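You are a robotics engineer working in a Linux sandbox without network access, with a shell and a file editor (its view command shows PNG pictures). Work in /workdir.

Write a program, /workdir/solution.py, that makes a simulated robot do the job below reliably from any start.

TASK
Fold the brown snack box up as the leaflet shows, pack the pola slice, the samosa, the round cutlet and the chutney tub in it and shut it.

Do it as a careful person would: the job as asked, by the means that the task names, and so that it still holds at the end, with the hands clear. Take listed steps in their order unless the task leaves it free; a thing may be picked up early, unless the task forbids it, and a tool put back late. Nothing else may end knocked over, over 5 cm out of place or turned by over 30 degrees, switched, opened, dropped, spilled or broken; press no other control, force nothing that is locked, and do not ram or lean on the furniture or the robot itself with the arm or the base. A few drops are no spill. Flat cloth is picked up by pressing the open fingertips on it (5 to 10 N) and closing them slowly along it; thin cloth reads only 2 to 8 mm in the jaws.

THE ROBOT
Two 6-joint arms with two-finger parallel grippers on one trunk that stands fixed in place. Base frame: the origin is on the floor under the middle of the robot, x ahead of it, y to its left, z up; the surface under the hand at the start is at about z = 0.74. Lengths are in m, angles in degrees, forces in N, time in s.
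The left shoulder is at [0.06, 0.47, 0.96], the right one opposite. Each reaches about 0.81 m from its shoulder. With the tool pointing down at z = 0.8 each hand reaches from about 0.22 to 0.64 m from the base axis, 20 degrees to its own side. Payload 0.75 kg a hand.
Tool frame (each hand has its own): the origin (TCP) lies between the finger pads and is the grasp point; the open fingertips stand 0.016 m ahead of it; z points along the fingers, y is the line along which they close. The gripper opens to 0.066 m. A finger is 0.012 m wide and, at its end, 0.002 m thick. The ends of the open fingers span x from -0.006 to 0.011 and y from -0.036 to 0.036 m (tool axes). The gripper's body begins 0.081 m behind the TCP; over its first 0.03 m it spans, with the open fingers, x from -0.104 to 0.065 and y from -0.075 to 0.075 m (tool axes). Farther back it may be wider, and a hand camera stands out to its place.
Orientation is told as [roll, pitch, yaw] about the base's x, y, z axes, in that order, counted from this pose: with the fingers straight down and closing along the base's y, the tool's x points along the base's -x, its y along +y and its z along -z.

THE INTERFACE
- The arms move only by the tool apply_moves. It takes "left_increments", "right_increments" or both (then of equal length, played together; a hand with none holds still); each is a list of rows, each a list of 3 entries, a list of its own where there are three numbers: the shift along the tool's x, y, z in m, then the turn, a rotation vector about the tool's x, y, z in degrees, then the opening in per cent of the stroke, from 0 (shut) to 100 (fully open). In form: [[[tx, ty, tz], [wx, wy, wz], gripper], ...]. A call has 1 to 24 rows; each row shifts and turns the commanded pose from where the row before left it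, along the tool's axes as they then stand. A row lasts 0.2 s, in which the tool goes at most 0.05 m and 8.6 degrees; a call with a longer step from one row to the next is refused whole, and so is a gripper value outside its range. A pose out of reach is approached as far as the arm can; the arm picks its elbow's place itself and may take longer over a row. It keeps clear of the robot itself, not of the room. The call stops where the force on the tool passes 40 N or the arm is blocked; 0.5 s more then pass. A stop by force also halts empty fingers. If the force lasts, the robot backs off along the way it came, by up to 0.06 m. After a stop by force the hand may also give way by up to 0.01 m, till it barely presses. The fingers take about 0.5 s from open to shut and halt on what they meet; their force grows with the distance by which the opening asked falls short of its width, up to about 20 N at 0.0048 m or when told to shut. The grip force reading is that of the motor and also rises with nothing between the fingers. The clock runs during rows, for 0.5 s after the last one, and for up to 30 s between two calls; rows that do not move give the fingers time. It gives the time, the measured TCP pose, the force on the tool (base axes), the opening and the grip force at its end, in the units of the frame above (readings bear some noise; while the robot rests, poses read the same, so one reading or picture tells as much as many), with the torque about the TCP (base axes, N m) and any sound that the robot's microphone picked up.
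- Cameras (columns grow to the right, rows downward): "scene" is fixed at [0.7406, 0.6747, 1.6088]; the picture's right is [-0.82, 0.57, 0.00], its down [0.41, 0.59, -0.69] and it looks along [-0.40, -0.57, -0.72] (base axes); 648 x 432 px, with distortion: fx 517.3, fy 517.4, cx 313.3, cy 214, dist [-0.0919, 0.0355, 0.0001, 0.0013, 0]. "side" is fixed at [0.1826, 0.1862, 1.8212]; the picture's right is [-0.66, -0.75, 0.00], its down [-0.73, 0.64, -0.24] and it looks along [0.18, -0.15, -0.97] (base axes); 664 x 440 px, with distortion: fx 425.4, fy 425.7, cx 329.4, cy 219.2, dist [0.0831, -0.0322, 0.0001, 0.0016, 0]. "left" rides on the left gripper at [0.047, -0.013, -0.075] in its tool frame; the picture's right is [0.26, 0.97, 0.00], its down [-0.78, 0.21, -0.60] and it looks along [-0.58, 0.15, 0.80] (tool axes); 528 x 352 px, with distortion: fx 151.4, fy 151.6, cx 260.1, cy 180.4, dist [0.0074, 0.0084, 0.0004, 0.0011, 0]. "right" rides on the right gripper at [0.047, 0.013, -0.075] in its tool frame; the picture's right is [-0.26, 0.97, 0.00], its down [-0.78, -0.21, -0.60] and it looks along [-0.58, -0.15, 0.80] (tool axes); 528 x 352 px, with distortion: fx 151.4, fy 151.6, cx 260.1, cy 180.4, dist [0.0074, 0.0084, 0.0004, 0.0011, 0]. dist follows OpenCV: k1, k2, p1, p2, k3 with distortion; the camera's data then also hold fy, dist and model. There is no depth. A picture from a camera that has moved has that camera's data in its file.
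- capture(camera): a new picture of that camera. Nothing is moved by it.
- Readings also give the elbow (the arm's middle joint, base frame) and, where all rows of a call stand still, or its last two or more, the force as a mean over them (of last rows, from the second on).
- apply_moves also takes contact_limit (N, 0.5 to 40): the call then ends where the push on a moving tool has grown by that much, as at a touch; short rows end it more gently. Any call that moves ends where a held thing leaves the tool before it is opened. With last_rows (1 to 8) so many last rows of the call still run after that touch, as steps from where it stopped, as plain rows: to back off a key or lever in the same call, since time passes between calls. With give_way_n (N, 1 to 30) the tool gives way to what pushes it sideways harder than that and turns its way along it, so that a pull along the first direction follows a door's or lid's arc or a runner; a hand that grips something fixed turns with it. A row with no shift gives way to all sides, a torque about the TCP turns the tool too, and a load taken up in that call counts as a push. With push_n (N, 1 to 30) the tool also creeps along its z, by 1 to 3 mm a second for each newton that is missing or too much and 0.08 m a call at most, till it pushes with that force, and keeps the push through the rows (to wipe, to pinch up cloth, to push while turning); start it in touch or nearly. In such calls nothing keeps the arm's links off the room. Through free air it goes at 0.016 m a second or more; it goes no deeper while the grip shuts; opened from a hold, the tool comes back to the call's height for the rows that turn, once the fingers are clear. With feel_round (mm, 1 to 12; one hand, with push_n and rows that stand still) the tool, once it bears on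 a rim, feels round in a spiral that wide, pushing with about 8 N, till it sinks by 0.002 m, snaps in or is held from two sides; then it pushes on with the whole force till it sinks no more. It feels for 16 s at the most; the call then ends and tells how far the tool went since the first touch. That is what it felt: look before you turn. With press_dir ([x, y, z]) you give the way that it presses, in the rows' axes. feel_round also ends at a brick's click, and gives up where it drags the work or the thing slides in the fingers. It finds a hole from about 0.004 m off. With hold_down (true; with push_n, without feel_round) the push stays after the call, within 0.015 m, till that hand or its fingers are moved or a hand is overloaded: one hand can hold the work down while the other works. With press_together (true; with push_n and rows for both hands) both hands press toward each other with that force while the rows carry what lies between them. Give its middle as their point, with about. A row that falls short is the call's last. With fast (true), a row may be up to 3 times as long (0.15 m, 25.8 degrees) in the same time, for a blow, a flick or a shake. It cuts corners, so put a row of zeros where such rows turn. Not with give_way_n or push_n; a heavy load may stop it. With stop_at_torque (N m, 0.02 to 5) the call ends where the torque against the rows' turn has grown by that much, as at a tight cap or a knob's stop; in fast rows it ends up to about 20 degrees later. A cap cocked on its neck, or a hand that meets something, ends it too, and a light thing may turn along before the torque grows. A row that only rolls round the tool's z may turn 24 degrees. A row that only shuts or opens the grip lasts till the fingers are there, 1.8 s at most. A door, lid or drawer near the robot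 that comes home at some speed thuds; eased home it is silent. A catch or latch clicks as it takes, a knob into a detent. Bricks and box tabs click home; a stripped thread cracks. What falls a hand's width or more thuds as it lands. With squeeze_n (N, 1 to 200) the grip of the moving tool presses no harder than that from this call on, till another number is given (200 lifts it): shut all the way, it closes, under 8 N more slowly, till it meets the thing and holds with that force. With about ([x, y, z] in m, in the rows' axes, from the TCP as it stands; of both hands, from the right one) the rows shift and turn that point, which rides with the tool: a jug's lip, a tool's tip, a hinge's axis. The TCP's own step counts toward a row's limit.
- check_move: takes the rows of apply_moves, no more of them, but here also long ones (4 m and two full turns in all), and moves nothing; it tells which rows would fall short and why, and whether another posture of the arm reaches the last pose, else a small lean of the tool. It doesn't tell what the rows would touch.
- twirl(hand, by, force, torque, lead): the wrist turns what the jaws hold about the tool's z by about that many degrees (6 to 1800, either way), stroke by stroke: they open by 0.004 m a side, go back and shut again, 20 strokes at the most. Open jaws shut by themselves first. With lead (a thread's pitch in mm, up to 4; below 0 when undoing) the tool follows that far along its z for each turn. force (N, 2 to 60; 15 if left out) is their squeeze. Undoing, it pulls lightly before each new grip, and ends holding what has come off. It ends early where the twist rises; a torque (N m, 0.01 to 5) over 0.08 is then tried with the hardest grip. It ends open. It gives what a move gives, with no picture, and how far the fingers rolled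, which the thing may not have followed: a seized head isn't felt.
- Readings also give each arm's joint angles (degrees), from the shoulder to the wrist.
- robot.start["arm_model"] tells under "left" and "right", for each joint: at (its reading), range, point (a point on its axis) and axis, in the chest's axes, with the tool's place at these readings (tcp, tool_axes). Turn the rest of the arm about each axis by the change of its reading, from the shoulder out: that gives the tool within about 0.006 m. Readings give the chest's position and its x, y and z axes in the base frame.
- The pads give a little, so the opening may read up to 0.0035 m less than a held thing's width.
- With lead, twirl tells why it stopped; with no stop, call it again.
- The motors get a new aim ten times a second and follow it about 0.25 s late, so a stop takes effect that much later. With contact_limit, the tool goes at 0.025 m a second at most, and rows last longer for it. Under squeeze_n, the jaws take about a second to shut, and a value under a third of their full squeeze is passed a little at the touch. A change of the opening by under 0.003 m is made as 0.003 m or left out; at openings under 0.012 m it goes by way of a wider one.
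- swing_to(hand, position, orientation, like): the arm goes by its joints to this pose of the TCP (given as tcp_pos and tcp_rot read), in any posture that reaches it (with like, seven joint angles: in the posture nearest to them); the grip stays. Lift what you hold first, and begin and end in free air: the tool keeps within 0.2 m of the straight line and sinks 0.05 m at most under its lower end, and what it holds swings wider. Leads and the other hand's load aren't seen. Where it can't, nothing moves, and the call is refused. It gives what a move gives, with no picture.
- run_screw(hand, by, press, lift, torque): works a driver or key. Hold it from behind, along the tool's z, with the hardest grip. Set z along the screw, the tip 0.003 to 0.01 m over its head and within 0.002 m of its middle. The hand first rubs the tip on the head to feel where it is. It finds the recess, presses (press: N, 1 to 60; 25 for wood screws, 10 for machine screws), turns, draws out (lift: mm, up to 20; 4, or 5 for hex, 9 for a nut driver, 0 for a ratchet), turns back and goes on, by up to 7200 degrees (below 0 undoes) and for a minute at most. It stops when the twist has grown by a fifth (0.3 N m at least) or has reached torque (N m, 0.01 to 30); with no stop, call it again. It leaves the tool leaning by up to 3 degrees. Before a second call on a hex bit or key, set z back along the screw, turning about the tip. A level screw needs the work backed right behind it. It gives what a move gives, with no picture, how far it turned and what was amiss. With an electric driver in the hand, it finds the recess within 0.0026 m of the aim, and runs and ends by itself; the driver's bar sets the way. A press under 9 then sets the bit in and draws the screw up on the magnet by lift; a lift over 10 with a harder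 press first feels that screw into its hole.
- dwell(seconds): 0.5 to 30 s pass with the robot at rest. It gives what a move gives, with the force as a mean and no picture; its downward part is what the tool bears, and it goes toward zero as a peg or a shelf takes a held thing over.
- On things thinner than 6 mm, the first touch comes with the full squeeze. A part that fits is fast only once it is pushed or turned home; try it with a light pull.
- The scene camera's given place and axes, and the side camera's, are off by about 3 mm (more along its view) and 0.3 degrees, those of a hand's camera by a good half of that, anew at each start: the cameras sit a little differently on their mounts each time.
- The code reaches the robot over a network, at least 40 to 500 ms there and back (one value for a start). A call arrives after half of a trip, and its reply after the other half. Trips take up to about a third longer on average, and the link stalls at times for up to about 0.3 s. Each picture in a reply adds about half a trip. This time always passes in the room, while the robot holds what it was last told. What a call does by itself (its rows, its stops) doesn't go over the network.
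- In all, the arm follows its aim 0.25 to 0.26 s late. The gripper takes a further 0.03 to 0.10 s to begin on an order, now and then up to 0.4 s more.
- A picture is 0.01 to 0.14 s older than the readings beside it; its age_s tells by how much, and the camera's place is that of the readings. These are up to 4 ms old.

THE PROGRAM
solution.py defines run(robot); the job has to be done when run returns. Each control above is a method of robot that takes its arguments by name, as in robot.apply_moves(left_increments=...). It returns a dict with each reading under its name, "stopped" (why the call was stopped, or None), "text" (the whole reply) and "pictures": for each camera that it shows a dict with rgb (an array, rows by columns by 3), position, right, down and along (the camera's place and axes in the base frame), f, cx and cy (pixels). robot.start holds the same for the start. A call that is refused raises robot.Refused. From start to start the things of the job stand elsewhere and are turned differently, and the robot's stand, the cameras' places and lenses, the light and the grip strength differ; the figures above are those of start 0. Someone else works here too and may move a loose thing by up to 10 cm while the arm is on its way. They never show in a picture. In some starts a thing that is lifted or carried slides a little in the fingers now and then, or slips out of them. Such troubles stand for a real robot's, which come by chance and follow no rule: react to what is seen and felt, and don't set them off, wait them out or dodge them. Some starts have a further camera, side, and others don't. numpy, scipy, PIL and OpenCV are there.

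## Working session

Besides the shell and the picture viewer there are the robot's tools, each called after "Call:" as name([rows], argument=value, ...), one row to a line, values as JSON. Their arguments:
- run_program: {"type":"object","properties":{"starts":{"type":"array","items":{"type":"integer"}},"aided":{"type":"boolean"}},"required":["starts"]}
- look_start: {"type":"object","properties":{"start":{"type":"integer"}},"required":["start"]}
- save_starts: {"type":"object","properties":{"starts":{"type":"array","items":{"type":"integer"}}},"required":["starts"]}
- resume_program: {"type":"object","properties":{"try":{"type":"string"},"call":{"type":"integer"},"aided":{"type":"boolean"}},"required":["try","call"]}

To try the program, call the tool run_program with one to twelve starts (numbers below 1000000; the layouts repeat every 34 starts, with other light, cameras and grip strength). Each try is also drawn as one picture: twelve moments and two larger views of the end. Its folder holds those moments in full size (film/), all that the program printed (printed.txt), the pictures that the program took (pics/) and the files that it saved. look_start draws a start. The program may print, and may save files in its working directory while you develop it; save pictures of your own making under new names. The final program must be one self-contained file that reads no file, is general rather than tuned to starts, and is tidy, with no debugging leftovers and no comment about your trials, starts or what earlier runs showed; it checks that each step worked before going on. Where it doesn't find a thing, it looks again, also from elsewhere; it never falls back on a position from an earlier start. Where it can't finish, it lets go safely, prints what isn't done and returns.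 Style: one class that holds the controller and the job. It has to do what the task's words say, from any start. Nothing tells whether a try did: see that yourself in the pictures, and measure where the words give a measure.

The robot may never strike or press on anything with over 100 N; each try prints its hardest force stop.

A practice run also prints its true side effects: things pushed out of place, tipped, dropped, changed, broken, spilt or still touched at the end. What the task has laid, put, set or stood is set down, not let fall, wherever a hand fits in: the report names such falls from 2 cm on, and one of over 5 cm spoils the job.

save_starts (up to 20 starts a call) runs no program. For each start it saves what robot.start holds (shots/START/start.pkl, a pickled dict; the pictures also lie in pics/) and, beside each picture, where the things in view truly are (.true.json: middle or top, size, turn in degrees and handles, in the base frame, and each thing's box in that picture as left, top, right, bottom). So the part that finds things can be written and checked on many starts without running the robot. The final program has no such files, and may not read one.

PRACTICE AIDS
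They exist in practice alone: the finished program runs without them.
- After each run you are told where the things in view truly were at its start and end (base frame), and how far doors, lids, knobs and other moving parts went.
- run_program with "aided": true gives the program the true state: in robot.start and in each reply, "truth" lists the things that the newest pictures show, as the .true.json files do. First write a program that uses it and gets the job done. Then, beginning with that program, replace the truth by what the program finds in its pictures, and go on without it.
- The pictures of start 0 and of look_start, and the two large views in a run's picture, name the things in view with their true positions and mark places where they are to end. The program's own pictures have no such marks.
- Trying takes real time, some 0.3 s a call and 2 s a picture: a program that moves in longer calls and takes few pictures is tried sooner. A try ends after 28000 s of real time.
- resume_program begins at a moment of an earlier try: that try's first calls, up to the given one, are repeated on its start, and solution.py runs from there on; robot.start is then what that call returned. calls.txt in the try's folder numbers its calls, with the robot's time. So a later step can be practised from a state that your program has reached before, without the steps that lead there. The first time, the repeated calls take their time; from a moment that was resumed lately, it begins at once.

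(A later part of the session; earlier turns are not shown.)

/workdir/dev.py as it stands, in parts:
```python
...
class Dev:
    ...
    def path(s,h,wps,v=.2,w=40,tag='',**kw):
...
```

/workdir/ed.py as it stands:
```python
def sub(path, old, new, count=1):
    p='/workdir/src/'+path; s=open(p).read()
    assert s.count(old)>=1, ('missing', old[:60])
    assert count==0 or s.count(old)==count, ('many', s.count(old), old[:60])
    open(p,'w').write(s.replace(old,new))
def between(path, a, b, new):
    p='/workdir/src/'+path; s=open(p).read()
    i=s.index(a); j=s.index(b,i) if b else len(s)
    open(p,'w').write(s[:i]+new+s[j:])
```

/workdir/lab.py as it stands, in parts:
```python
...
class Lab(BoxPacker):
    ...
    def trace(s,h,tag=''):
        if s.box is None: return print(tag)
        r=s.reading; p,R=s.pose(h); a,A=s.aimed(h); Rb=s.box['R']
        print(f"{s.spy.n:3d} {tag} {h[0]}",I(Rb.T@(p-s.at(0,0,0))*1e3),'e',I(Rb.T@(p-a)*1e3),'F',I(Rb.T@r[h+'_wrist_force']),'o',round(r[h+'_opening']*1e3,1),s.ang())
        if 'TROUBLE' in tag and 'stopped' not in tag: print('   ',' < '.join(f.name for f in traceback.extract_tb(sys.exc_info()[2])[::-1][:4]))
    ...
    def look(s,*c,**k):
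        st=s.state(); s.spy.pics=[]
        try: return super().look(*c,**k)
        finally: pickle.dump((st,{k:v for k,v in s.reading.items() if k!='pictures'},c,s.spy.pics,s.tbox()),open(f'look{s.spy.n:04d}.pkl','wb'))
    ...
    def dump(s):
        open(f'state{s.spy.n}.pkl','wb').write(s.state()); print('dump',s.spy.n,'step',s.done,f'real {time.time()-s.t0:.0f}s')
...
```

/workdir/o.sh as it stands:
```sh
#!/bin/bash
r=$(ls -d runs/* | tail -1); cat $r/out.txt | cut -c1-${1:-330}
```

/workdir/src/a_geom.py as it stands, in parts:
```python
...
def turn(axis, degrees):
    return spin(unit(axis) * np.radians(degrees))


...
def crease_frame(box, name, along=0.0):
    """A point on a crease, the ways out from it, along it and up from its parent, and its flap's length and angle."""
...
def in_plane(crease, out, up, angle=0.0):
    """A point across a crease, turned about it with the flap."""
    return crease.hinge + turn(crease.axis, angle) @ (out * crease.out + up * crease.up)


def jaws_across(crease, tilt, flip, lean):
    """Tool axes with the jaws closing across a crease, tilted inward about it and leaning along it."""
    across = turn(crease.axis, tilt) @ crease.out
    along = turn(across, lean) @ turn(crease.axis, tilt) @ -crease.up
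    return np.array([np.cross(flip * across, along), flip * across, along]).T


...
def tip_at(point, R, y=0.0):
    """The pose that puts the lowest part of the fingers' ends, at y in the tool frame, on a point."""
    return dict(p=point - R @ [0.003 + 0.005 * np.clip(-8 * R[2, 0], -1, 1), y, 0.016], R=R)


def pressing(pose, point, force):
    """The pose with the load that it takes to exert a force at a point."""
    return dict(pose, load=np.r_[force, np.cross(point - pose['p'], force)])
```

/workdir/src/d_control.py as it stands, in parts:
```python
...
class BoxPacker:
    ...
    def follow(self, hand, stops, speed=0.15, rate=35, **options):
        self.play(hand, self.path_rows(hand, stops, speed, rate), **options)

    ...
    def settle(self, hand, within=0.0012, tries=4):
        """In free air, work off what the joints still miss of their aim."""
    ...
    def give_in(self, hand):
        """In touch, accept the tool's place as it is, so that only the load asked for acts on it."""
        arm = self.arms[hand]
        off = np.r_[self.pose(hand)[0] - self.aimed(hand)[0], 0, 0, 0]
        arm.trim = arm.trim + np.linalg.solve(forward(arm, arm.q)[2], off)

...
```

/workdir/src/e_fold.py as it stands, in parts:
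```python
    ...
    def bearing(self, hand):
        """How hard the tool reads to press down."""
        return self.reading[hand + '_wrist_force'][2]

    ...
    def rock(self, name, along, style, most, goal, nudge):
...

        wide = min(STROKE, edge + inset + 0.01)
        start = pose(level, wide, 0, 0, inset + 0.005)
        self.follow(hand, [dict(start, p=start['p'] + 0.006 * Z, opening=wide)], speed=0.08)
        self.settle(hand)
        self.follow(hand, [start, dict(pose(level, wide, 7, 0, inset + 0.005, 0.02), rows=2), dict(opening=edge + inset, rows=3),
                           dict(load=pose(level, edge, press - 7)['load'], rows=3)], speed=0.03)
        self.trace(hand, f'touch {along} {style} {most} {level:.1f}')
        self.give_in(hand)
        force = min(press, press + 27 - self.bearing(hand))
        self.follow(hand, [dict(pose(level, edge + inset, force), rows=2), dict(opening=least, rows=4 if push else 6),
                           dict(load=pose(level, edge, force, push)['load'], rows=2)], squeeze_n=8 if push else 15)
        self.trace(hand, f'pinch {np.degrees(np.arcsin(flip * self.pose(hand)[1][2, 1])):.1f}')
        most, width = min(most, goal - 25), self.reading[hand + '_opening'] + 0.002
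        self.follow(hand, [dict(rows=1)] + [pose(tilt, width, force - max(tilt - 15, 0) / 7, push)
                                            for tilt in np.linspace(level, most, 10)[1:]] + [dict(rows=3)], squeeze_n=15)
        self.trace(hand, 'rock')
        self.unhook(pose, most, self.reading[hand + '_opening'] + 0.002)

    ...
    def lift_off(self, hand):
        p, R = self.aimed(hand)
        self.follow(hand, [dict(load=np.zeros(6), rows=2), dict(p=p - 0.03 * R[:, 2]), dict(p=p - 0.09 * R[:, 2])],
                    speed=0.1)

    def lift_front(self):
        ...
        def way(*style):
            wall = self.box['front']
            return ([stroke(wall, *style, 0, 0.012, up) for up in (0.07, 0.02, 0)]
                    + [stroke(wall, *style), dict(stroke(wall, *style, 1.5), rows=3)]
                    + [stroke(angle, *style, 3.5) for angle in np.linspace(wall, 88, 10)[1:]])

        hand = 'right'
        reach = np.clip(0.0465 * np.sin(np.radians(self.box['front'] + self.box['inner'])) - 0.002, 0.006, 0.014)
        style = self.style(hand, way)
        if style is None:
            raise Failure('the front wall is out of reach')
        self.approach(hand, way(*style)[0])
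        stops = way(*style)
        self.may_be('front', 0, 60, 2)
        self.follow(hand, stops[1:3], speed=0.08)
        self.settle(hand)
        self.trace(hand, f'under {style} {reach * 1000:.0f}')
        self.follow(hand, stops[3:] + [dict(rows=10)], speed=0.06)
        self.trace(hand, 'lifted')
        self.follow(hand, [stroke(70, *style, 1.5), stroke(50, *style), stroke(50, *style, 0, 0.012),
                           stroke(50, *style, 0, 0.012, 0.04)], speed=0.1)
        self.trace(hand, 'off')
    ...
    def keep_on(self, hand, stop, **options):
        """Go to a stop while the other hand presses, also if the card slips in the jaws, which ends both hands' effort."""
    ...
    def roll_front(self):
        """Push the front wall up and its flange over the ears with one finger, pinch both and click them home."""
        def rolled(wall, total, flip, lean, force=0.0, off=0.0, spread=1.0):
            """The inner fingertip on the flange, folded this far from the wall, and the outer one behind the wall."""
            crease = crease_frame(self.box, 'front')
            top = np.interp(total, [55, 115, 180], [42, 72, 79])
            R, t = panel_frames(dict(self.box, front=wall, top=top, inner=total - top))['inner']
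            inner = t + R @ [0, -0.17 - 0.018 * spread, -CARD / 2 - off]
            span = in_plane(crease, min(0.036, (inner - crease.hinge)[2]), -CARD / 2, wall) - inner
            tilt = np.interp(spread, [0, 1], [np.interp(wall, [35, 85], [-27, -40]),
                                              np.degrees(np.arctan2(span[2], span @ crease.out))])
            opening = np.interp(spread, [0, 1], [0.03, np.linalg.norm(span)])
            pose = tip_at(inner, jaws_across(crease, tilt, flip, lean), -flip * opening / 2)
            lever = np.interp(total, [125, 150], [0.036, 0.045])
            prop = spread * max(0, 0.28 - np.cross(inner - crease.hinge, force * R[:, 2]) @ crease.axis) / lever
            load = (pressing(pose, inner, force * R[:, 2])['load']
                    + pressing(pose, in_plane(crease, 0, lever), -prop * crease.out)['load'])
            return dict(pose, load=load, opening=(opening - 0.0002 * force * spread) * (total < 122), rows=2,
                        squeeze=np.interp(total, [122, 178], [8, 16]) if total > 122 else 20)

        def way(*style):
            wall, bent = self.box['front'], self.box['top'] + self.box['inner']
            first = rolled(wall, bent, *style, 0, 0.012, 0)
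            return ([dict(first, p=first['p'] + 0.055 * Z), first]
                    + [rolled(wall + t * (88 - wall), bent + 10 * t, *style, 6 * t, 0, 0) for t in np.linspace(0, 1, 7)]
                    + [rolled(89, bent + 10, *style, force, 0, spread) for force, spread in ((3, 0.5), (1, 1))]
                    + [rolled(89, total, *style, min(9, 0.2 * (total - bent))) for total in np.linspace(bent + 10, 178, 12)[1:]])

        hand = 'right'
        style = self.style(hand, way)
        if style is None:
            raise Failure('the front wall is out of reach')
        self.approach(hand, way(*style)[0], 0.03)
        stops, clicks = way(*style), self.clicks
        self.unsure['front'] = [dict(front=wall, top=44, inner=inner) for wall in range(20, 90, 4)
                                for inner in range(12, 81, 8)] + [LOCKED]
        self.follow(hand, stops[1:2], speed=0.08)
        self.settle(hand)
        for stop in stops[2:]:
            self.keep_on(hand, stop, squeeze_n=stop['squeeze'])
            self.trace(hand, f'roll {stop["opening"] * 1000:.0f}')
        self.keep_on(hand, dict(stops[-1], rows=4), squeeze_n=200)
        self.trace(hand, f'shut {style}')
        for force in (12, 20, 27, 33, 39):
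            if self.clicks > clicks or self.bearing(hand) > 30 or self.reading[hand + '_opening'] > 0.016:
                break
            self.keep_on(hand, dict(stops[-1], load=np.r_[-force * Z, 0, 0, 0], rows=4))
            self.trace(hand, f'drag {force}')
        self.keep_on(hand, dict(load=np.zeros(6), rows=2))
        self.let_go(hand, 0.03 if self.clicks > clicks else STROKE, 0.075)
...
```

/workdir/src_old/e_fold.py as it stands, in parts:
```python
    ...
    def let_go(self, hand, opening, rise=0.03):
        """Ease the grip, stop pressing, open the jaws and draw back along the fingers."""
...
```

Call:
resume_program(try="runs/089_start17", call=313, aided=true)

```text
start 17: the program ran to its end; ended at 623 s after 39 calls; force stops 0; side effects: snack box is still touched; picture: runs/092_start17/film.png
truly, at the start (base frame, m): brown snack box middle [0.393, 0.122, 0.741], turned 32.0 degrees; pola slice middle [0.539, -0.193, 0.761], turned -101.0 degrees; brown snack box inside top [0.392, 0.124, 0.743], turned 32.0 degrees; samosa middle [0.458, -0.177, 0.759], turned -101.0 degrees; round cutlet middle [0.375, -0.16, 0.759], turned 79.0 degrees; chutney tub middle [0.294, -0.144, 0.761], turned -101.0 degrees; small white board middle [0.416, -0.169, 0.745], turned -101.0 degrees; brown snack box left front ear middle [0.358, -0.05, 0.741], turned to -0.0 degrees (shut 90.0, open 0.0); brown snack box left side middle [0.291, 0.058, 0.741], turned to 0.0 degrees (shut 90.0, open 0.0); brown snack box back wall middle [0.327, 0.229, 0.741], turned to -0.0 degrees (shut 90.0, open 0.0); brown snack box left back ear middle [0.225, 0.165, 0.741], turned to 0.0 degrees (shut 90.0, open 0.0); brown snack box inner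 wall middle [0.488, -0.031, 0.741], turned to 0.0 degrees (shut 90.0, open 0.0); brown snack box wall top middle [0.474, -0.008, 0.741], turned to -0.0 degrees (shut 90.0, open 0.0); brown snack box front wall middle [0.46, 0.015, 0.741], turned to -0.0 degrees (shut 90.0, open 0.0); brown snack box right side middle [0.496, 0.186, 0.741], turned to 0.0 degrees (shut 90.0, open 0.0); brown snack box right back ear middle [0.429, 0.292, 0.741], turned to 0.0 degrees (shut 90.0, open 0.0)
truly, at the end (base frame, m): brown snack box middle [0.373, 0.095, 0.741], turned 0.0 degrees; pola slice middle [0.539, -0.193, 0.761], turned -101.0 degrees; brown snack box inside top [0.373, 0.097, 0.743], turned 0.0 degrees; samosa middle [0.458, -0.177, 0.759], turned -101.0 degrees; round cutlet middle [0.375, -0.16, 0.759], turned 79.0 degrees; chutney tub middle [0.294, -0.144, 0.761], turned -101.0 degrees; brown snack box wall top middle [0.373, -0.003, 0.791], turned to 73.3 degrees (shut 90.0, open 0.0); brown snack box back wall middle [0.373, 0.221, 0.741], turned to 0.2 degrees (shut 90.0, open 0.0); brown snack box inner wall middle [0.373, 0.001, 0.768], turned to 105.5 degrees (shut 90.0, open 0.0); brown snack box front wall middle [0.373, -0.006, 0.766], turned to 89.7 degrees (shut 90.0, open 0.0); brown snack box right back ear middle [0.443, 0.193, 0.766], turned to 90.5 degrees (shut 90.0, open 0.0); brown snack box left back ear middle [0.303, 0.193, 0.766], turned to 90.7 degrees (shut 90.0, open 0.0); brown snack box right side middle [0.47, 0.095, 0.766], turned to 88.5 degrees (shut 90.0, open 0.0); brown snack box left side middle [0.276, 0.095, 0.766], turned to 88.5 degrees (shut 90.0, open 0.0); brown snack box lid middle [0.373, 0.342, 0.742], turned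 to -0.2 degrees (shut 90.0, open 0.0); small white board middle [0.416, -0.169, 0.745], turned -101.0 degrees
truly, parts that move: brown snack box left front ear turns from 90 (shut) to 0 (open) degrees: -0 at the start, -0 to 114.6 on the way, 89.6 at the end; brown snack box left side turns from 90 (shut) to 0 (open) degrees: 0 at the start, 0 to 88.5 on the way, 88.5 at the end; brown snack box back wall turns from 90 (shut) to 0 (open) degrees: -0 at the start, -0 to 0.2 on the way, 0.2 at the end; brown snack box left back ear turns from 90 (shut) to 0 (open) degrees: 0 at the start, 0 to 90.7 on the way, 90.7 at the end; brown snack box inner wall turns from 90 (shut) to 0 (open) degrees: 0 at the start, 0 to 109.8 on the way, 105.5 at the end; brown snack box wall top turns from 90 (shut) to 0 (open) degrees: -0 at the start, -0 to 79.5 on the way, 73.3 at the end; brown snack box front wall turns from 90 (shut) to 0 (open) degrees: -0 at the start, -0 to 92.9 on the way, 89.7 at the end; brown snack box right side turns from 90 (shut) to 0 (open) degrees: 0 at the start, 0 to 88.5 on the way, 88.5 at the end
```

```bash
cd /workdir; ./o.sh 200 | tail -n +9 | head -50; tail -3 $(ls -d runs/* | tail -1)/printed.txt
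```

```text
329 roll 34 r 0,-101,61 e -3,-1,-3 F -4,-11,4 o 33.9 front=93 top=49 nfe=115 ffe=111
330 roll 46 r 0,-97,62 e -3,0,-2 F -4,-13,1 o 47.0 front=92 top=48 nfe=101 ffe=100
331 roll 44 r 0,-95,62 e -3,-1,-1 F -2,-7,4 o 44.1 inner=28
332 roll 42 r 1,-92,61 e -2,-1,0 F -4,-9,7 o 41.2 inner=37 fs=82
333 roll 39 r 1,-91,61 e -2,-2,3 F -6,-9,13 o 38.4 top=50 inner=42
334 roll 37 r 1,-89,63 e -2,-2,6 F -8,-10,17 o 37.5 inner=46 ns=83 fs=83
335 roll 35 r 1,-87,60 e -2,-2,6 F -6,-13,16 o 34.4 top=42 inner=65 nfe=98 ffe=98
336 roll 0 r 1,-87,59 e -2,0,9 F -6,-13,16 o 34.2 top=43 inner=68 ns=84 fs=84
337 roll 0 r 1,-91,44 e -2,-3,0 F 3,2,8 o 27.2 front=91 top=73 ns=88 fs=88 nfe=93 ffe=93
338 roll 0 r 1,-93,42 e -2,-3,1 F 2,2,6 o 22.8 top=77 inner=73
339 roll 0 r 2,-96,41 e -1,-3,3 F 2,2,6 o 17.4 top=80 inner=83 nfe=92 ffe=92
340 roll 0 r 2,-97,40 e -1,-1,4 F 2,2,5 o 16.0 inner=85
341 roll 0 r 2,-97,40 e -1,1,5 F 3,5,4 o 15.3 top=78 inner=87
342 shut (-1, 0) r 2,-98,41 e -1,1,6 F 2,2,3 o 13.2 top=74 inner=95
343 drag 12 r 2,-100,40 e -1,-2,5 F -2,-3,10 o 8.3 top=70 inner=110 nfe=90 ffe=90
344 drag 20 r 2,-100,40 e -1,-2,5 F -1,-4,17 o 8.3 
345 drag 27 r 2,-100,40 e -1,-2,5 F -2,-5,23 o 8.3 
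346 drag 33 r 2,-100,40 e -1,-2,5 F -2,-4,26 o 8.3 top=72 inner=108
347 drag 39 r 2,-101,37 e -1,-2,2 F 1,-1,27 o 8.4 top=74 inner=107
349 off r 3,-100,109 e 0,-1,-1 F 1,-1,-2 o 65.7 inner=106
352 FIT 261 0.83 d -2,0 -0.1 front=90/90 top=78/73! inner=100/106! ns=89/88 fs=89/88
dump 352 step 4 real 30s
```

```bash
cd /workdir; for f in $(grep -l "click" runs/*/out.txt); do echo "## $f"; grep -B3 -A2 "click" $f | cut -c1-230 | head -7; done | head -60; ./o.sh 100 | grep -c '~~'
```

```text
## runs/040_start3/out.txt
376 drag20 r -2,-98,26 e -7,-1,-5 F -1,0,13 o 8.6 14 T[0.374, 0.119] 1 front=90.0 top=76.9 inner=103.4 ns=89.3 fs=88.7 nfe=89.6 ffe=89.6 nbe=75.1 fbe=76.0
377 drag26 r -2,-98,26 e -7,-1,-5 F -1,0,17 o 8.6 14 T[0.374, 0.119] 1 front=90.0 top=77.3 inner=103.1 ns=89.3 fs=88.7 nfe=89.6 ffe=89.6 nbe=75.1 fbe=76.0
378 drag32 r -2,-99,24 e -7,-1,-6 F 2,4,20 o 8.8 15 T[0.374, 0.119] 1 front=90.0 top=78.5 inner=102.0 ns=89.3 fs=88.7 nfe=89.6 ffe=89.6 nbe=75.1 fbe=76.0
   ~~ 379 ['heard: click, click']
379 drag38 r -2,-99,22 e -7,-2,-8 F 0,1,22 o 8.9 15 T[0.374, 0.119] 1 front=89.9 top=80.0 inner=100.5 ns=89.3 fs=88.8 nfe=89.6 ffe=89.6 nbe=75.1 fbe=76.0
time: 735.2
--
0
```

```bash
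cd /workdir; cat > /tmp/e.py <<'EOF'
from ed import *
between('e_fold.py', "        self.keep_on(hand, dict(stops[-1], rows=4), squeeze_n=200)", None, '''        for force in (12, 20, 27):
            self.keep_on(hand, dict(stops[-1], load=np.r_[-force * Z, 0, 0, 0], rows=4), squeeze_n=200)
            self.trace(hand, f'drag {force}')
            if self.reading[hand + '_opening'] < 0.0095:
                break
        self.keep_on(hand, dict(load=np.zeros(6), rows=3))
        if 0.006 < self.reading[hand + '_opening'] < 0.0105:
            self.click_home(style)
        else:
            self.let_go(hand, STROKE, 0.075)
        self.trace(hand, 'off')
        self.look(hand)

    def click_home(self, style):
        """Let go of the pinched front wall and press on its top, a little inside where it was felt, till it clicks."""
        def pose(up, force=0.0):
            point = in_plane(crease, felt - inside, 0.0505 + up)
            return pressing(tip_at(point, jaws_across(crease, 0, *style)), point, -force * Z)

        hand, crease = 'right', crease_frame(self.box, 'front')
        p, R = self.pose(hand)
        felt = (p + 0.012 * R[:, 2] - crease.hinge) @ crease.out
        self.let_go(hand, 0.018, 0.05)
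        self.box.update(LOCKED)
        for inside in (0.0015, 0.003, 0):
            if self.clicks:
                break
            self.follow(hand, [dict(pose(0.012), opening=0, rows=4), pose(0.005)], speed=0.06)
            self.settle(hand, 0.0007)
            self.follow(hand, [pose(0)], speed=0.03)
            for force in (14, 22, 29, 35):
                if not self.clicks and self.bearing(hand) < 30 and self.pose(hand)[0][2] > pose(-0.006)['p'][2]:
                    self.follow(hand, [dict(pose(0, force), rows=3)])
                    self.trace(hand, f'press {force}')
            self.follow(hand, [dict(pose(0), rows=2), pose(0.02)], speed=0.06)
        self.follow(hand, [dict(pose(0.035), opening=STROKE, rows=3)])
''')
sub('e_fold.py', "        stops, clicks = way(*style), self.clicks\n", "        stops = way(*style)\n")
EOF
python3 /tmp/e.py
```

```text
(no output)
```

Call:
resume_program(try="runs/089_start17", call=313, aided=true)

```text
start 17: the program ran to its end; ended at 616 s after 32 calls; force stops 0; side effects: snack box is still touched; picture: runs/093_start17/film.png
truly, at the start (base frame, m): brown snack box middle [0.393, 0.122, 0.741], turned 32.0 degrees; pola slice middle [0.539, -0.193, 0.761], turned -101.0 degrees; brown snack box inside top [0.392, 0.124, 0.743], turned 32.0 degrees; samosa middle [0.458, -0.177, 0.759], turned -101.0 degrees; round cutlet middle [0.375, -0.16, 0.759], turned 79.0 degrees; chutney tub middle [0.294, -0.144, 0.761], turned -101.0 degrees; small white board middle [0.416, -0.169, 0.745], turned -101.0 degrees; brown snack box left front ear middle [0.358, -0.05, 0.741], turned to -0.0 degrees (shut 90.0, open 0.0); brown snack box left side middle [0.291, 0.058, 0.741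], turned to 0.0 degrees (shut 90.0, open 0.0); brown snack box back wall middle [0.327, 0.229, 0.741], turned to -0.0 degrees (shut 90.0, open 0.0); brown snack box left back ear middle [0.225, 0.165, 0.741], turned to 0.0 degrees (shut 90.0, open 0.0); brown snack box inner wall middle [0.488, -0.031, 0.741], turned to 0.0 degrees (shut 90.0, open 0.0); brown snack box wall top middle [0.474, -0.008, 0.741], turned to -0.0 degrees (shut 90.0, open 0.0); brown snack box front wall middle [0.46, 0.015, 0.741], turned to -0.0 degrees (shut 90.0, open 0.0); brown snack box right side middle [0.496, 0.186, 0.741], turned to 0.0 degrees (shut 90.0, open 0.0); brown snack box right back ear middle [0.429, 0.292, 0.741], turned to 0.0 degrees (shut 90.0, open 0.0)
truly, at the end (base frame, m): brown snack box middle [0.373, 0.095, 0.741], turned 0.0 degrees; pola slice middle [0.539, -0.193, 0.761], turned -101.0 degrees; brown snack box inside top [0.373, 0.097, 0.743], turned 0.0 degrees; samosa middle [0.458, -0.177, 0.759], turned -101.0 degrees; round cutlet middle [0.375, -0.16, 0.759], turned 79.0 degrees; chutney tub middle [0.294, -0.144, 0.761], turned -101.0 degrees; brown snack box inner wall middle [0.373, -0.015, 0.799], turned to 43.7 degrees (shut 90.0, open 0.0); brown snack box back wall middle [0.373, 0.221, 0.741], turned to 0.1 degrees (shut 90.0, open 0.0); brown snack box wall top middle [0.373, -0.036, 0.782], turned to 51.6 degrees (shut 90.0, open 0.0); brown snack box left back ear middle [0.3, 0.193, 0.769], turned to 90.7 degrees (shut 90.0, open 0.0); brown snack box right back ear middle [0.447, 0.193, 0.769], turned to 90.5 degrees (shut 90.0, open 0.0); brown snack box front wall middle [0.373, -0.022, 0.76], turned to 51.3 degrees (shut 90.0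, open 0.0); brown snack box right front ear middle [0.444, -0.005, 0.77], turned to 87.1 degrees (shut 90.0, open 0.0); brown snack box right side middle [0.473, 0.095, 0.765], turned to 80.7 degrees (shut 90.0, open 0.0); brown snack box left side middle [0.273, 0.095, 0.765], turned to 82.1 degrees (shut 90.0, open 0.0); brown snack box lid middle [0.373, 0.341, 0.742], turned to -0.1 degrees (shut 90.0, open 0.0)
truly, parts that move: brown snack box left front ear turns from 90 (shut) to 0 (open) degrees: -0 at the start, -0 to 110.6 on the way, 87.5 at the end; brown snack box left side turns from 90 (shut) to 0 (open) degrees: 0 at the start, 0 to 89.3 on the way, 82.1 at the end; brown snack box back wall turns from 90 (shut) to 0 (open) degrees: -0 at the start, -0 to 0.2 on the way, 0.1 at the end; brown snack box left back ear turns from 90 (shut) to 0 (open) degrees: 0 at the start, 0 to 90.7 on the way, 90.7 at the end; brown snack box inner wall turns from 90 (shut) to 0 (open) degrees: 0 at the start, 0 to 78.2 on the way, 43.7 at the end; brown snack box wall top turns from 90 (shut) to 0 (open) degrees: -0 at the start, -0 to 90.7 on the way, 51.6 at the end; brown snack box front wall turns from 90 (shut) to 0 (open) degrees: -0 at the start, -0 to 92.7 on the way, 51.3 at the end; brown snack box right side turns from 90 (shut) to 0 (open) degrees: 0 at the start, 0 to 89.3 on the way, 80.7 at the end
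```

```bash
cd /workdir; ./o.sh 200 | tail -n +9 | head -50; tail -3 $(ls -d runs/* | tail -1)/printed.txt
```

```text
325 roll 34 r 2,-102,62 e -1,-1,-2 F -4,-12,6 o 33.9 front=93 top=48 nfe=111 ffe=108
326 roll 46 r 2,-97,63 e -1,-1,-1 F -3,-12,0 o 46.8 front=92 top=47 nfe=100 ffe=99
327 roll 44 r 2,-95,62 e -1,-1,-1 F -3,-9,4 o 43.8 inner=29
328 roll 42 r 3,-93,61 e 0,-2,0 F -4,-9,8 o 40.7 top=48 inner=38 fs=82
329 roll 39 r 3,-91,61 e 0,-2,2 F -5,-8,13 o 40.7 top=51 inner=41
330 roll 37 r 3,-89,60 e 0,-2,3 F -5,-8,13 o 36.7 top=48 inner=55 ns=84 fs=84 nfe=98 ffe=98
331 roll 35 r 2,-88,50 e -1,-3,-4 F -3,-6,5 o 33.6 front=90 top=71 ns=87 fs=87 nfe=93 ffe=93
332 roll 0 r 2,-90,47 e -1,-4,-3 F -2,-6,5 o 29.1 top=77 inner=57
333 roll 0 r 3,-93,43 e 0,-4,-1 F 0,-2,4 o 23.7 top=84 inner=63 ns=89 fs=89
334 roll 0 r 2,-94,42 e -1,-4,1 F -1,-3,3 o 19.7 top=89 inner=66 nfe=92 ffe=92
335 roll 0 r 3,-96,42 e 0,-3,4 F 1,3,6 o 17.6 top=90 inner=69
336 roll 0 r 3,-96,42 e 0,-1,6 F 2,3,4 o 17.4 
337 roll 0 r 3,-97,42 e 0,1,7 F 2,4,2 o 16.7 front=89 inner=70 nfe=90 ffe=90
338 drag 12 r 3,-97,42 e 0,1,7 F 0,3,12 o 15.7 top=88 inner=74
339 drag 20 r 3,-98,42 e 0,0,7 F -1,-2,18 o 15.4 top=87 inner=76
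340 drag 27 r 3,-98,42 e 0,0,7 F 1,3,24 o 15.3 
342 off r 4,-99,109 e 1,-1,-1 F 0,0,-3 o 65.7 front=51 top=52 inner=44 ns=82 fs=81 nfe=88 ffe=87
345 FIT 298 0.79 d -2,0 0.0 front=50/51 inner=52/44!
dump 345 step 4 real 26s
```

```bash
cd /workdir; cat > /tmp/e.py <<'EOF'
from ed import *
sub('e_fold.py', "-0.17 - 0.018 * spread", "-0.17 - 0.025 * spread")
sub('e_fold.py', "min(9, 0.2 * (total - bent))", "min(7, 0.2 * (total - bent))")
between('e_fold.py', "        for force in (12, 20, 27):", "        self.keep_on(hand, dict(load=np.zeros(6), rows=3))", '''        self.give_in(hand)
        crease, last = crease_frame(self.box, 'front'), stops[-1]
        tip = last['p'] + 0.016 * last['R'][:, 2]
        for tilt, out, up in ((0, 0, 0), (0, 0, 8), (0, 10, 0), (0, 10, 8), (7, 0, 0), (-7, 0, 0), (7, 0, 0), (-7, 10, 5), (0, 16, 5)):
            R = turn(crease.axis, tilt) @ last['R']
            self.keep_on(hand, dict(pressing(dict(p=tip - 0.016 * R[:, 2], R=R), tip, out * crease.out + up * Z), opening=0, rows=4), squeeze_n=200)
            self.trace(hand, f'work {tilt} {out} {up} g{self.reading["right_grasp_force"]}')
            if self.reading[hand + '_opening'] < 0.0095:
                break
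''')
EOF
python3 /tmp/e.py; cat > solution.py <<'EOF'
import sys; sys.path.insert(0,'/workdir')
from lab import *
def run(robot):
    s=Lab(robot,'093_start17',345)
    s.box.update(top=52,inner=44)
    s.roll_front(); s.dump()
EOF
```

```text
(no output)
```

Call:
resume_program(try="runs/093_start17", call=345, aided=true)

```text
start 17: the program ran to its end; ended at 688 s after 65 calls; force stops 0; side effects: snack box is still touched; picture: runs/094_start17/film.png
truly, at the start (base frame, m): brown snack box middle [0.393, 0.122, 0.741], turned 32.0 degrees; pola slice middle [0.539, -0.193, 0.761], turned -101.0 degrees; brown snack box inside top [0.392, 0.124, 0.743], turned 32.0 degrees; samosa middle [0.458, -0.177, 0.759], turned -101.0 degrees; round cutlet middle [0.375, -0.16, 0.759], turned 79.0 degrees; chutney tub middle [0.294, -0.144, 0.761], turned -101.0 degrees; small white board middle [0.416, -0.169, 0.745], turned -101.0 degrees; brown snack box left front ear middle [0.358, -0.05, 0.741], turned to -0.0 degrees (shut 90.0, open 0.0); brown snack box left side middle [0.291, 0.058, 0.741], turned to 0.0 degrees (shut 90.0, open 0.0); brown snack box back wall middle [0.327, 0.229, 0.741], turned to -0.0 degrees (shut 90.0, open 0.0); brown snack box left back ear middle [0.225, 0.165, 0.741], turned to 0.0 degrees (shut 90.0, open 0.0); brown snack box inner wall middle [0.488, -0.031, 0.741], turned to 0.0 degrees (shut 90.0, open 0.0); brown snack box wall top middle [0.474, -0.008, 0.741], turned to -0.0 degrees (shut 90.0, open 0.0); brown snack box front wall middle [0.46, 0.015, 0.741], turned to -0.0 degrees (shut 90.0, open 0.0); brown snack box right side middle [0.496, 0.186, 0.741], turned to 0.0 degrees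 (shut 90.0, open 0.0); brown snack box right back ear middle [0.429, 0.292, 0.741], turned to 0.0 degrees (shut 90.0, open 0.0)
truly, at the end (base frame, m): brown snack box middle [0.373, 0.096, 0.741], turned 0.0 degrees; pola slice middle [0.539, -0.193, 0.761], turned -101.0 degrees; brown snack box inside top [0.373, 0.097, 0.743], turned 0.0 degrees; samosa middle [0.458, -0.177, 0.759], turned -101.0 degrees; round cutlet middle [0.375, -0.16, 0.759], turned 79.0 degrees; chutney tub middle [0.294, -0.144, 0.761], turned -101.0 degrees; brown snack box wall top middle [0.373, -0.003, 0.791], turned to 70.0 degrees (shut 90.0, open 0.0); brown snack box inner wall middle [0.373, 0.001, 0.768], turned to 106.9 degrees (shut 90.0, open 0.0); brown snack box back wall middle [0.373, 0.221, 0.741], turned to 0.2 degrees (shut 90.0, open 0.0); brown snack box front wall middle [0.373, -0.006, 0.766], turned to 89.6 degrees (shut 90.0, open 0.0); brown snack box right back ear middle [0.443, 0.193, 0.766], turned to 90.5 degrees (shut 90.0, open 0.0); brown snack box left back ear middle [0.303, 0.193, 0.766], turned to 90.6 degrees (shut 90.0, open 0.0); brown snack box right side middle [0.47, 0.096, 0.766], turned to 88.3 degrees (shut 90.0, open 0.0); brown snack box left side middle [0.276, 0.096, 0.766], turned to 88.3 degrees (shut 90.0, open 0.0); small white board middle [0.416, -0.169, 0.745], turned -101.0 degrees; brown snack box lid middle [0.373, 0.342, 0.742], turned to -0.2 degrees (shut 90.0, open 0.0)
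truly, parts that move: brown snack box left front ear turns from 90 (shut) to 0 (open) degrees: -0 at the start, -0 to 110.6 on the way, 87.5 at the end; brown snack box left side turns from 90 (shut) to 0 (open) degrees: 0 at the start, 0 to 89.3 on the way, 88.3 at the end; brown snack box back wall turns from 90 (shut) to 0 (open) degrees: -0 at the start, -0 to 0.2 on the way, 0.2 at the end; brown snack box left back ear turns from 90 (shut) to 0 (open) degrees: 0 at the start, 0 to 90.7 on the way, 90.6 at the end; brown snack box inner wall turns from 90 (shut) to 0 (open) degrees: 0 at the start, 0 to 109.2 on the way, 106.9 at the end; brown snack box wall top turns from 90 (shut) to 0 (open) degrees: -0 at the start, -0 to 90.7 on the way, 70 at the end; brown snack box front wall turns from 90 (shut) to 0 (open) degrees: -0 at the start, -0 to 92.7 on the way, 89.6 at the end; brown snack box right side turns from 90 (shut) to 0 (open) degrees: 0 at the start, 0 to 90.9 on the way, 88.3 at the end
```

```bash
cd /workdir; ./o.sh 200 | tail -n +5 | head -50; tail -3 $(ls -d runs/* | tail -1)/printed.txt
```

```text
356 roll 30 r 3,-122,59 e 0,1,0 F -1,-4,5 o 29.7 front=68 ffe=93
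357 roll 30 r 3,-116,58 e 0,0,1 F -2,-4,7 o 29.8 front=74 fs=82 ffe=101
358 roll 30 r 3,-110,56 e 0,1,1 F -3,-4,7 o 30.1 front=81 ns=84 fs=84 ffe=111
359 roll 30 r 3,-105,54 e 0,0,1 F -3,-4,9 o 30.2 front=86 ns=86 fs=87 ffe=117
360 roll 32 r 4,-96,56 e 1,-4,2 F -6,-15,10 o 31.1 front=92 ns=89 fs=91 ffe=125
361 roll 46 r 2,-82,57 e -1,1,1 F -4,-14,2 o 47.0 top=55 inner=46 ns=87 fs=88 ffe=115
362 roll 44 r 1,-81,57 e -2,1,3 F -4,-14,6 o 45.1 top=50 inner=56 fs=89 ffe=113
363 roll 42 r 2,-80,56 e -1,2,6 F -6,-13,10 o 44.0 top=46 inner=62 ffe=112
364 roll 0 r 1,-83,43 e -2,0,-4 F 2,-1,4 o 40.7 front=90 top=65 fs=87 ffe=94
365 roll 0 r 0,-89,33 e -3,-4,-10 F -2,-4,-1 o 29.3 front=89 top=78 inner=72 ns=88 fs=88 ffe=91
366 roll 0 r 0,-92,33 e -3,-6,-7 F 3,3,2 o 22.3 front=91 top=82 inner=77 ffe=92
367 roll 0 r 1,-93,32 e -2,-6,-4 F 0,0,0 o 19.6 top=83 inner=79
368 roll 0 r 1,-94,32 e -2,-4,-2 F 2,2,3 o 19.5 
369 roll 0 r 1,-94,32 e -2,-2,1 F 3,3,4 o 18.9 ffe=91
370 roll 0 r 1,-94,32 e -2,-1,2 F 2,4,5 o 18.3 front=89 inner=81
371 roll 0 r 1,-95,32 e -2,1,4 F 2,3,4 o 17.6 top=82 inner=83 ffe=90
372 roll 0 r 1,-96,33 e -2,2,5 F 4,6,1 o 16.2 top=79 inner=88 T=373,96,0
373 work 0 0 0 g30.0 r 1,-99,33 e -2,-1,5 F 1,0,-4 o 8.3 top=71 inner=109
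382 press 14 r 4,-98,68 e 1,0,0 F -1,-2,18 o 0.0 top=70 inner=108
383 press 22 r 4,-98,68 e 1,0,0 F 1,1,25 o 0.0 
384 press 29 r 4,-98,68 e 1,-1,0 F 0,0,30 o 0.0 
392 press 14 r 5,-98,68 e 2,-2,0 F 2,4,17 o 0.0 
393 press 22 r 6,-98,68 e 3,-2,0 F -1,0,22 o 0.0 
394 press 29 r 5,-98,68 e 2,-2,0 F 3,4,30 o 0.0 
402 press 14 r 2,-99,68 e -1,0,0 F 2,3,17 o 0.0 inner=107
403 press 22 r 2,-99,68 e -1,0,0 F 0,0,23 o 0.0 
404 press 29 r 2,-99,68 e -1,0,0 F 1,2,29 o 0.0 
405 press 35 r 2,-99,68 e -1,0,0 F 3,4,36 o 0.0 
407 off r 3,-99,102 e 0,-1,-1 F 0,1,-4 o 65.9 
410 FIT 269 0.79 d -2,-1 -0.0 front=90/90 top=44/70! inner=44/107!
dump 410 step 4 real 44s
```

```bash
cd /workdir; grep -B9 -A3 "click" runs/040_start3/out.txt | cut -c1-125 | head -14; grep -h "drag\|shut" runs/03[5-9]*/out.txt | cut -c1-130 | tail -22
```

```text
375 sq r -2,-98,26 e -7,-1,-5 F -2,-2,2 o 8.6 14 T[0.374, 0.119] 1 front=90.0 top=76.9 inner=103.4 ns=89.3 fs=88.7 nfe=89.6 f
376 drag20 r -2,-98,26 e -7,-1,-5 F -1,0,13 o 8.6 14 T[0.374, 0.119] 1 front=90.0 top=76.9 inner=103.4 ns=89.3 fs=88.7 nfe=89
377 drag26 r -2,-98,26 e -7,-1,-5 F -1,0,17 o 8.6 14 T[0.374, 0.119] 1 front=90.0 top=77.3 inner=103.1 ns=89.3 fs=88.7 nfe=89
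378 drag32 r -2,-99,24 e -7,-1,-6 F 2,4,20 o 8.8 15 T[0.374, 0.119] 1 front=90.0 top=78.5 inner=102.0 ns=89.3 fs=88.7 nfe=89.
   ~~ 379 ['heard: click, click']
379 drag38 r -2,-99,22 e -7,-2,-8 F 0,1,22 o 8.9 15 T[0.374, 0.119] 1 front=89.9 top=80.0 inner=100.5 ns=89.3 fs=88.8 nfe=89.
time: 735.2
left_tcp_pos: [0.3806, 0.1664, 0.7622]
--
right_wrist_force: [0.3, 1.0, 22.0]
right_ft_torque: [0.02, -0.05, 0.05]
right_opening: 0.0089
right_grasp_force: 15.4
right_joint angles: [59.3, 59.1, 0.0, 50.7, -8.4, 68.3, 59.8]
341 shut r 10,-90,61 e 0,0,0 F -2,-3,-1 o 29.4 1 T[0.378, 0.117] 0 front=89.3 top=51.2 inner=64.8 ns=88.5 fs=84.5 nfe=89.5 ffe=92.
357 shut r -3,-88,35 e -8,10,4 F 2,4,2 o 8.2 33 T[0.373, 0.13] 1 front=90.0 top=70.3 inner=109.9 ns=89.3 fs=88.3 nfe=89.6 ffe=89.6
370 drag8 r -1,-93,34 e -6,5,4 F 1,5,7 o 8.8 9 T[0.374, 0.125] 1 front=89.9 top=71.3 inner=108.8 ns=89.3 fs=88.4 nfe=89.6 ffe=89.6
371 drag14 r -1,-93,34 e -6,5,4 F -3,1,10 o 8.8 8 T[0.374, 0.125] 1 front=89.9 top=71.7 inner=108.5 ns=89.3 fs=88.4 nfe=89.6 ffe=8
372 drag20 r -1,-93,33 e -6,4,2 F 2,6,13 o 9.0 10 T[0.374, 0.125] 1 front=89.8 top=73.7 inner=106.5 ns=89.3 fs=88.5 nfe=89.6 ffe=8
373 drag26 r -2,-95,26 e -7,3,-4 F 3,8,13 o 9.1 9 T[0.374, 0.123] 1 front=89.7 top=76.3 inner=104.0 ns=89.3 fs=88.6 nfe=89.6 ffe=8
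```

```bash
cd /workdir; cat > /tmp/e.py <<'EOF'
from ed import *
between('e_fold.py', "        self.give_in(hand)\n        crease, last =", None, '''        out = crease_frame(self.box, 'front').out
        for pull, lift in ((0, 0), (0, 8), (12, 0), (12, 8), (0, -12), (16, 8)):
            self.keep_on(hand, dict(pressing(stops[-1], stops[-1]['p'], pull * out + lift * Z), rows=4), squeeze_n=200)
            self.trace(hand, f'work {pull} {lift} g{self.reading["right_grasp_force"]}')
            if self.reading[hand + '_opening'] < 0.0095:
                break
        self.keep_on(hand, dict(load=np.zeros(6), rows=3))
        if 0.006 < self.reading[hand + '_opening'] < 0.0105:
            self.click_home(style)
        else:
            self.let_go(hand, STROKE, 0.075)
        self.trace(hand, 'off')
        self.look(hand)

    def click_home(self, style):
        """Drag the pinched front wall down with the fingers, then press on its top, till its tabs click."""
        def pose(height, inside=0.0, force=0.0, opening=0.0):
            point = in_plane(crease, felt - inside, height)
            return dict(pressing(tip_at(point, jaws_across(crease, 0, *style)), point, -force * Z), opening=opening)

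        def press(height, inside, sink):
            start = self.pose(hand)[0][2]
            for force in (14, 22, 29, 35):
                if not self.clicks and self.bearing(hand) < 29 and self.pose(hand)[0][2] > start - sink:
                    self.keep_on(hand, dict(pose(height, inside, force), rows=3), squeeze_n=13)
                    self.trace(hand, f'press {height} {force}')
            self.keep_on(hand, dict(load=np.zeros(6), rows=2))

        hand, crease = 'right', crease_frame(self.box, 'front')
        self.box.update(LOCKED)
        for inside in (0.0015, 0.003, 0):
            p, R = self.pose(hand)
            felt = (p + 0.012 * R[:, 2] - crease.hinge) @ crease.out
            press((p + 0.016 * R[:, 2] - crease.hinge)[2], 0, 0.005)
            self.let_go(hand, 0.02, 0.05)
            self.trace(hand, 'open')
            if not self.clicks:
                self.follow(hand, [dict(pose(0.063, inside), rows=4), pose(0.056, inside)], speed=0.06)
                self.settle(hand, 0.0007)
                self.follow(hand, [pose(0.0505, inside)], speed=0.03)
                press(0.0505, inside, 0.007)
            self.follow(hand, [dict(p=pose(0.07)['p']), dict(pose(0.08, opening=0.05), rows=3)], speed=0.06)
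            if self.clicks or not inside:
                break
            self.follow(hand, [pose(0.022, opening=0.05), dict(opening=0, rows=7)], speed=0.06, squeeze_n=200)
''')
EOF
python3 /tmp/e.py; cat > solution.py <<'EOF'
import sys; sys.path.insert(0,'/workdir')
from lab import *
def run(robot):
    s=Lab(robot,'089_start17',313)
    s.roll_front(); s.lift_off('left'); s.done=5; s.dump()
EOF
```

```text
(no output)
```

Call:
resume_program(try="runs/089_start17", call=313, aided=true)

```text
start 17: the program ran to its end; ended at 630 s after 40 calls; force stops 0; side effects: none; picture: runs/095_start17/film.png
truly, at the start (base frame, m): brown snack box middle [0.393, 0.122, 0.741], turned 32.0 degrees; pola slice middle [0.539, -0.193, 0.761], turned -101.0 degrees; brown snack box inside top [0.392, 0.124, 0.743], turned 32.0 degrees; samosa middle [0.458, -0.177, 0.759], turned -101.0 degrees; round cutlet middle [0.375, -0.16, 0.759], turned 79.0 degrees; chutney tub middle [0.294, -0.144, 0.761], turned -101.0 degrees; small white board middle [0.416, -0.169, 0.745], turned -101.0 degrees; brown snack box left front ear middle [0.358, -0.05, 0.741], turned to -0.0 degrees (shut 90.0, open 0.0); brown snack box left side middle [0.291, 0.058, 0.741], turned to 0.0 degrees (shut 90.0, open 0.0); brown snack box back wall middle [0.327, 0.229, 0.741], turned to -0.0 degrees (shut 90.0, open 0.0); brown snack box left back ear middle [0.225, 0.165, 0.741], turned to 0.0 degrees (shut 90.0, open 0.0); brown snack box inner wall middle [0.488, -0.031, 0.741], turned to 0.0 degrees (shut 90.0, open 0.0); brown snack box wall top middle [0.474, -0.008, 0.741], turned to -0.0 degrees (shut 90.0, open 0.0); brown snack box front wall middle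 [0.46, 0.015, 0.741], turned to -0.0 degrees (shut 90.0, open 0.0); brown snack box right side middle [0.496, 0.186, 0.741], turned to 0.0 degrees (shut 90.0, open 0.0); brown snack box right back ear middle [0.429, 0.292, 0.741], turned to 0.0 degrees (shut 90.0, open 0.0)
truly, at the end (base frame, m): brown snack box middle [0.373, 0.094, 0.741], turned 0.0 degrees; pola slice middle [0.539, -0.193, 0.761], turned -101.0 degrees; brown snack box inside top [0.373, 0.096, 0.743], turned 0.0 degrees; samosa middle [0.458, -0.177, 0.759], turned -101.0 degrees; round cutlet middle [0.375, -0.16, 0.759], turned 79.0 degrees; chutney tub middle [0.294, -0.144, 0.761], turned -101.0 degrees; brown snack box inner wall middle [0.373, -0.016, 0.799], turned to 39.3 degrees (shut 90.0, open 0.0); brown snack box wall top middle [0.374, -0.036, 0.782], turned to 55.7 degrees (shut 90.0, open 0.0); brown snack box front wall middle [0.373, -0.023, 0.76], turned to 51.2 degrees (shut 90.0, open 0.0); brown snack box right back ear middle [0.447, 0.192, 0.77], turned to 90.5 degrees (shut 90.0, open 0.0); brown snack box back wall middle [0.373, 0.22, 0.742], turned to 0.0 degrees (shut 90.0, open 0.0); brown snack box left back ear middle [0.3, 0.192, 0.769], turned to 90.7 degrees (shut 90.0, open 0.0); brown snack box right front ear middle [0.445, -0.005, 0.77], turned to 87.5 degrees (shut 90.0, open 0.0); brown snack box right side middle [0.474, 0.094, 0.765], turned to 80.7 degrees (shut 90.0, open 0.0); brown snack box left side middle [0.273, 0.094, 0.765], turned to 82.1 degrees (shut 90.0, open 0.0); brown snack box lid middle [0.373, 0.34, 0.742], turned to -0.0 degrees (shut 90.0, open 0.0)
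truly, parts that move: brown snack box left front ear turns from 90 (shut) to 0 (open) degrees: -0 at the start, -0 to 112.9 on the way, 87.8 at the end; brown snack box left side turns from 90 (shut) to 0 (open) degrees: 0 at the start, 0 to 90.2 on the way, 82.1 at the end; brown snack box back wall turns from 90 (shut) to 0 (open) degrees: -0 at the start, -0 to 0.2 on the way, 0 at the end; brown snack box left back ear turns from 90 (shut) to 0 (open) degrees: 0 at the start, 0 to 90.7 on the way, 90.7 at the end; brown snack box inner wall turns from 90 (shut) to 0 (open) degrees: 0 at the start, 0 to 71.5 on the way, 39.3 at the end; brown snack box wall top turns from 90 (shut) to 0 (open) degrees: -0 at the start, -0 to 96.3 on the way, 55.7 at the end; brown snack box front wall turns from 90 (shut) to 0 (open) degrees: -0 at the start, -0 to 92.9 on the way, 51.2 at the end; brown snack box right side turns from 90 (shut) to 0 (open) degrees: 0 at the start, 0 to 90.2 on the way, 80.7 at the end
```

```bash
cd /workdir; ./o.sh 200 | tail -n +9 | head -50; tail -3 $(ls -d runs/* | tail -1)/printed.txt
```

```text
329 roll 35 r 1,-100,62 e -2,-3,-3 F -4,-11,4 o 36.0 front=93 top=49 inner=19 nfe=113 ffe=110
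330 roll 53 r 2,-93,65 e -1,0,-1 F -3,-12,0 o 53.9 front=92 top=47 inner=20 nfe=100 ffe=99
331 roll 50 r 2,-91,63 e -1,-1,-1 F -4,-8,4 o 50.0 inner=30
332 roll 48 r 2,-89,59 e -1,-2,-3 F -2,-5,4 o 47.0 top=58 inner=32 ns=84 fs=84 nfe=98
333 roll 46 r 3,-87,59 e 0,-2,0 F -4,-6,6 o 47.0 top=59 inner=37
334 roll 44 r 3,-84,57 e 0,-2,1 F -5,-7,8 o 44.0 top=61 inner=44 ns=86 fs=86 nfe=97 ffe=97
335 roll 41 r 3,-85,51 e 0,-2,0 F -3,-8,4 o 41.0 front=91 top=75 inner=41 ns=88 fs=88 nfe=94 ffe=94
336 roll 0 r 3,-86,44 e 0,-3,0 F 1,-1,9 o 36.5 top=83 inner=45 ns=88 fs=88 nfe=94 ffe=94
337 roll 0 r 3,-91,42 e 0,-5,3 F -1,-4,7 o 27.6 top=91 inner=49 ns=90 fs=90
338 roll 0 r 3,-91,41 e 0,-3,6 F 0,0,10 o 25.9 top=93 inner=50
339 roll 0 r 4,-94,39 e 1,-3,7 F 2,0,8 o 20.6 top=96 inner=59 nfe=92 ffe=92
340 roll 0 r 4,-95,39 e 1,0,9 F 1,1,8 o 19.6 inner=60
341 roll 0 r 4,-95,39 e 1,3,11 F 2,3,6 o 19.0 nfe=91 ffe=91
342 work 0 0 g33.5 r 4,-96,39 e 1,2,11 F 3,3,5 o 18.3 front=89 inner=62 nfe=90 ffe=90
343 work 0 8 g31.8 r 4,-96,39 e 1,2,11 F -1,-2,-3 o 17.9 inner=64
344 work 12 0 g31.1 r 4,-97,39 e 1,1,11 F 0,15,5 o 17.6 top=94 inner=66
345 work 12 8 g30.6 r 4,-97,39 e 1,1,11 F -5,8,-5 o 17.5 inner=67
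346 work 0 -12 g30.0 r 5,-97,39 e 2,1,11 F 0,-1,13 o 17.4 top=93 inner=68
347 work 16 8 g30.3 r 5,-98,39 e 2,0,11 F -4,12,-4 o 17.4 inner=69 T=373,94,0
349 off r 3,-100,103 e 0,-2,0 F -1,0,-2 o 65.9 front=51 top=56 inner=39 ns=82 fs=81 nfe=88 ffe=88
352 FIT 301 0.79 d -1,0 0.3 front=51/51 top=44/56! inner=52/39!
dump 353 step 5 real 33s
```

```bash
cd /workdir; for r in runs/0[12][0-9]* runs/03[0-9]* runs/040*; do f=$r/out.txt; [ -f $f ] || continue; python3 - "$f" <<'EOF'
import re,sys
seq=[]
for l in open(sys.argv[1]):
    m=re.search(r'front=([-\d.]+)',l); t=re.search(r'top=([-\d.]+)',l); i=re.search(r'inner=([-\d.]+)',l)
    if i and (m or t):
        v=(round(float(m.group(1))) if m else 0,round(float(t.group(1))) if t else 0,round(float(i.group(1))))
        if not seq or max(abs(a-b) for a,b in zip(v,seq[-1]))>9: seq.append(v)
if len(seq)>2: print(sys.argv[1][5:8],' '.join('%d/%d/%d'%v for v in seq[-16:]))
EOF
done
```

```text
025 0/7/7 0/11/25 0/7/40 0/3/25 0/5/35 0/6/57 0/2/38 0/3/50 0/6/63 0/2/80 0/17/75 0/20/88 0/16/102 0/4/80 0/6/58
026 0/6/58 22/8/47 41/7/41 62/5/24 84/4/2 46/7/38 54/10/53 87/11/56 98/11/57 85/12/70 74/13/77 71/10/50
027 0/6/58 22/7/49 40/7/42 60/5/25 84/4/2 48/7/36 54/10/53 88/11/56 98/12/55 76/13/72
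028 54/9/48 64/12/64 76/13/71 88/13/70 55/8/36
030 0/18/115 0/5/81 0/7/61 22/8/50 44/8/38 64/5/21 49/8/34 51/10/49 59/13/65 66/15/80 79/17/90 85/18/115 90/19/134 91/35/130 64/18/83 53/17/75
031 53/10/48 62/13/64 69/15/79 80/16/91 86/18/118 90/17/130 90/39/127 91/51/124 75/31/82
032 90/59/120 90/49/123 91/59/120
033 87/42/107 91/57/122 89/43/106 91/57/122 87/43/100 91/55/122
034 0/8/64 21/8/51 43/8/39 61/6/24 82/5/4 46/16/89 0/16/122 0/6/123
035 40/8/35 44/9/11 42/21/17 43/32/12 34/51/10 22/74/8 15/89/8 31/66/8 31/50/23
036 44/50/35 62/56/43 72/55/44 84/54/46 92/31/77 91/21/89 89/51/65 52/46/43
037 74/45/43 91/41/41 75/50/52 76/54/68 88/72/82 89/77/92 90/70/110 52/46/58
```

```bash
cd /workdir; ls src_old; grep -n "def " src_old/*.py | grep -i "front\|lift\|top\|roll"; grep -n "def " lab_old.py | cut -c1-90 | tr '\n' ';'; grep -l "def lift_front" runs/*/solution.py lab_old.py src_old/* 2>/dev/null
```

```text
a_geom.py
b_vision.py
c_arm.py
d_control.py
e_fold.py
f_lid.py
g_pack.py
src_old/a_geom.py:64:    def lift(points):
src_old/d_control.py:75:    def path_rows(self, hand, stops, speed=0.15, rate=35):
src_old/d_control.py:92:    def follow(self, hand, stops, speed=0.15, rate=35, **options):
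src_old/d_control.py:95:    def move(self, hand, speed=0.15, rate=35, **stop):
src_old/e_fold.py:207:    def lift_off(self, hand):
src_old/e_fold.py:212:    def lift_front(self, hand, goal=88):
src_old/e_fold.py:239:    def crease_top(self, hand, depth=-0.001):
src_old/e_fold.py:271:    def roll_front(self, hand):
src_old/f_lid.py:34:    def stop_box(self, hand, name):
5:def I(v): return ','.join(str(int(round(x))) for x in v);6:def short(k): return ''.join(w[0] for w in k.split()) if ' ' in k else k;7:def draw(view,box,scale=1):;18:    def __init__(s,robot):;20:    def up(s,r):;22:    def __getattr__(s,k):;23:        def f(**kw):;31:    def __init__(s,robot,run=None,n=0):;35:    def tbox(s,box=None):;41:    def ang(s):;45:    def show(s,h,tag=''):;48:    def accept(s,fit):;55:    def tlook(s,cams,shift=.003,twist=1,creases={},reaches=(8,5,3,3),truth=True):;61:    def dump(s):;63:    def load(s,run,n):;65:    def trace(s,h,tag): s.show(h,tag);66:    def look(s,cams,spreads={},shift=.005,twist=1.5):;src_old/e_fold.py
```

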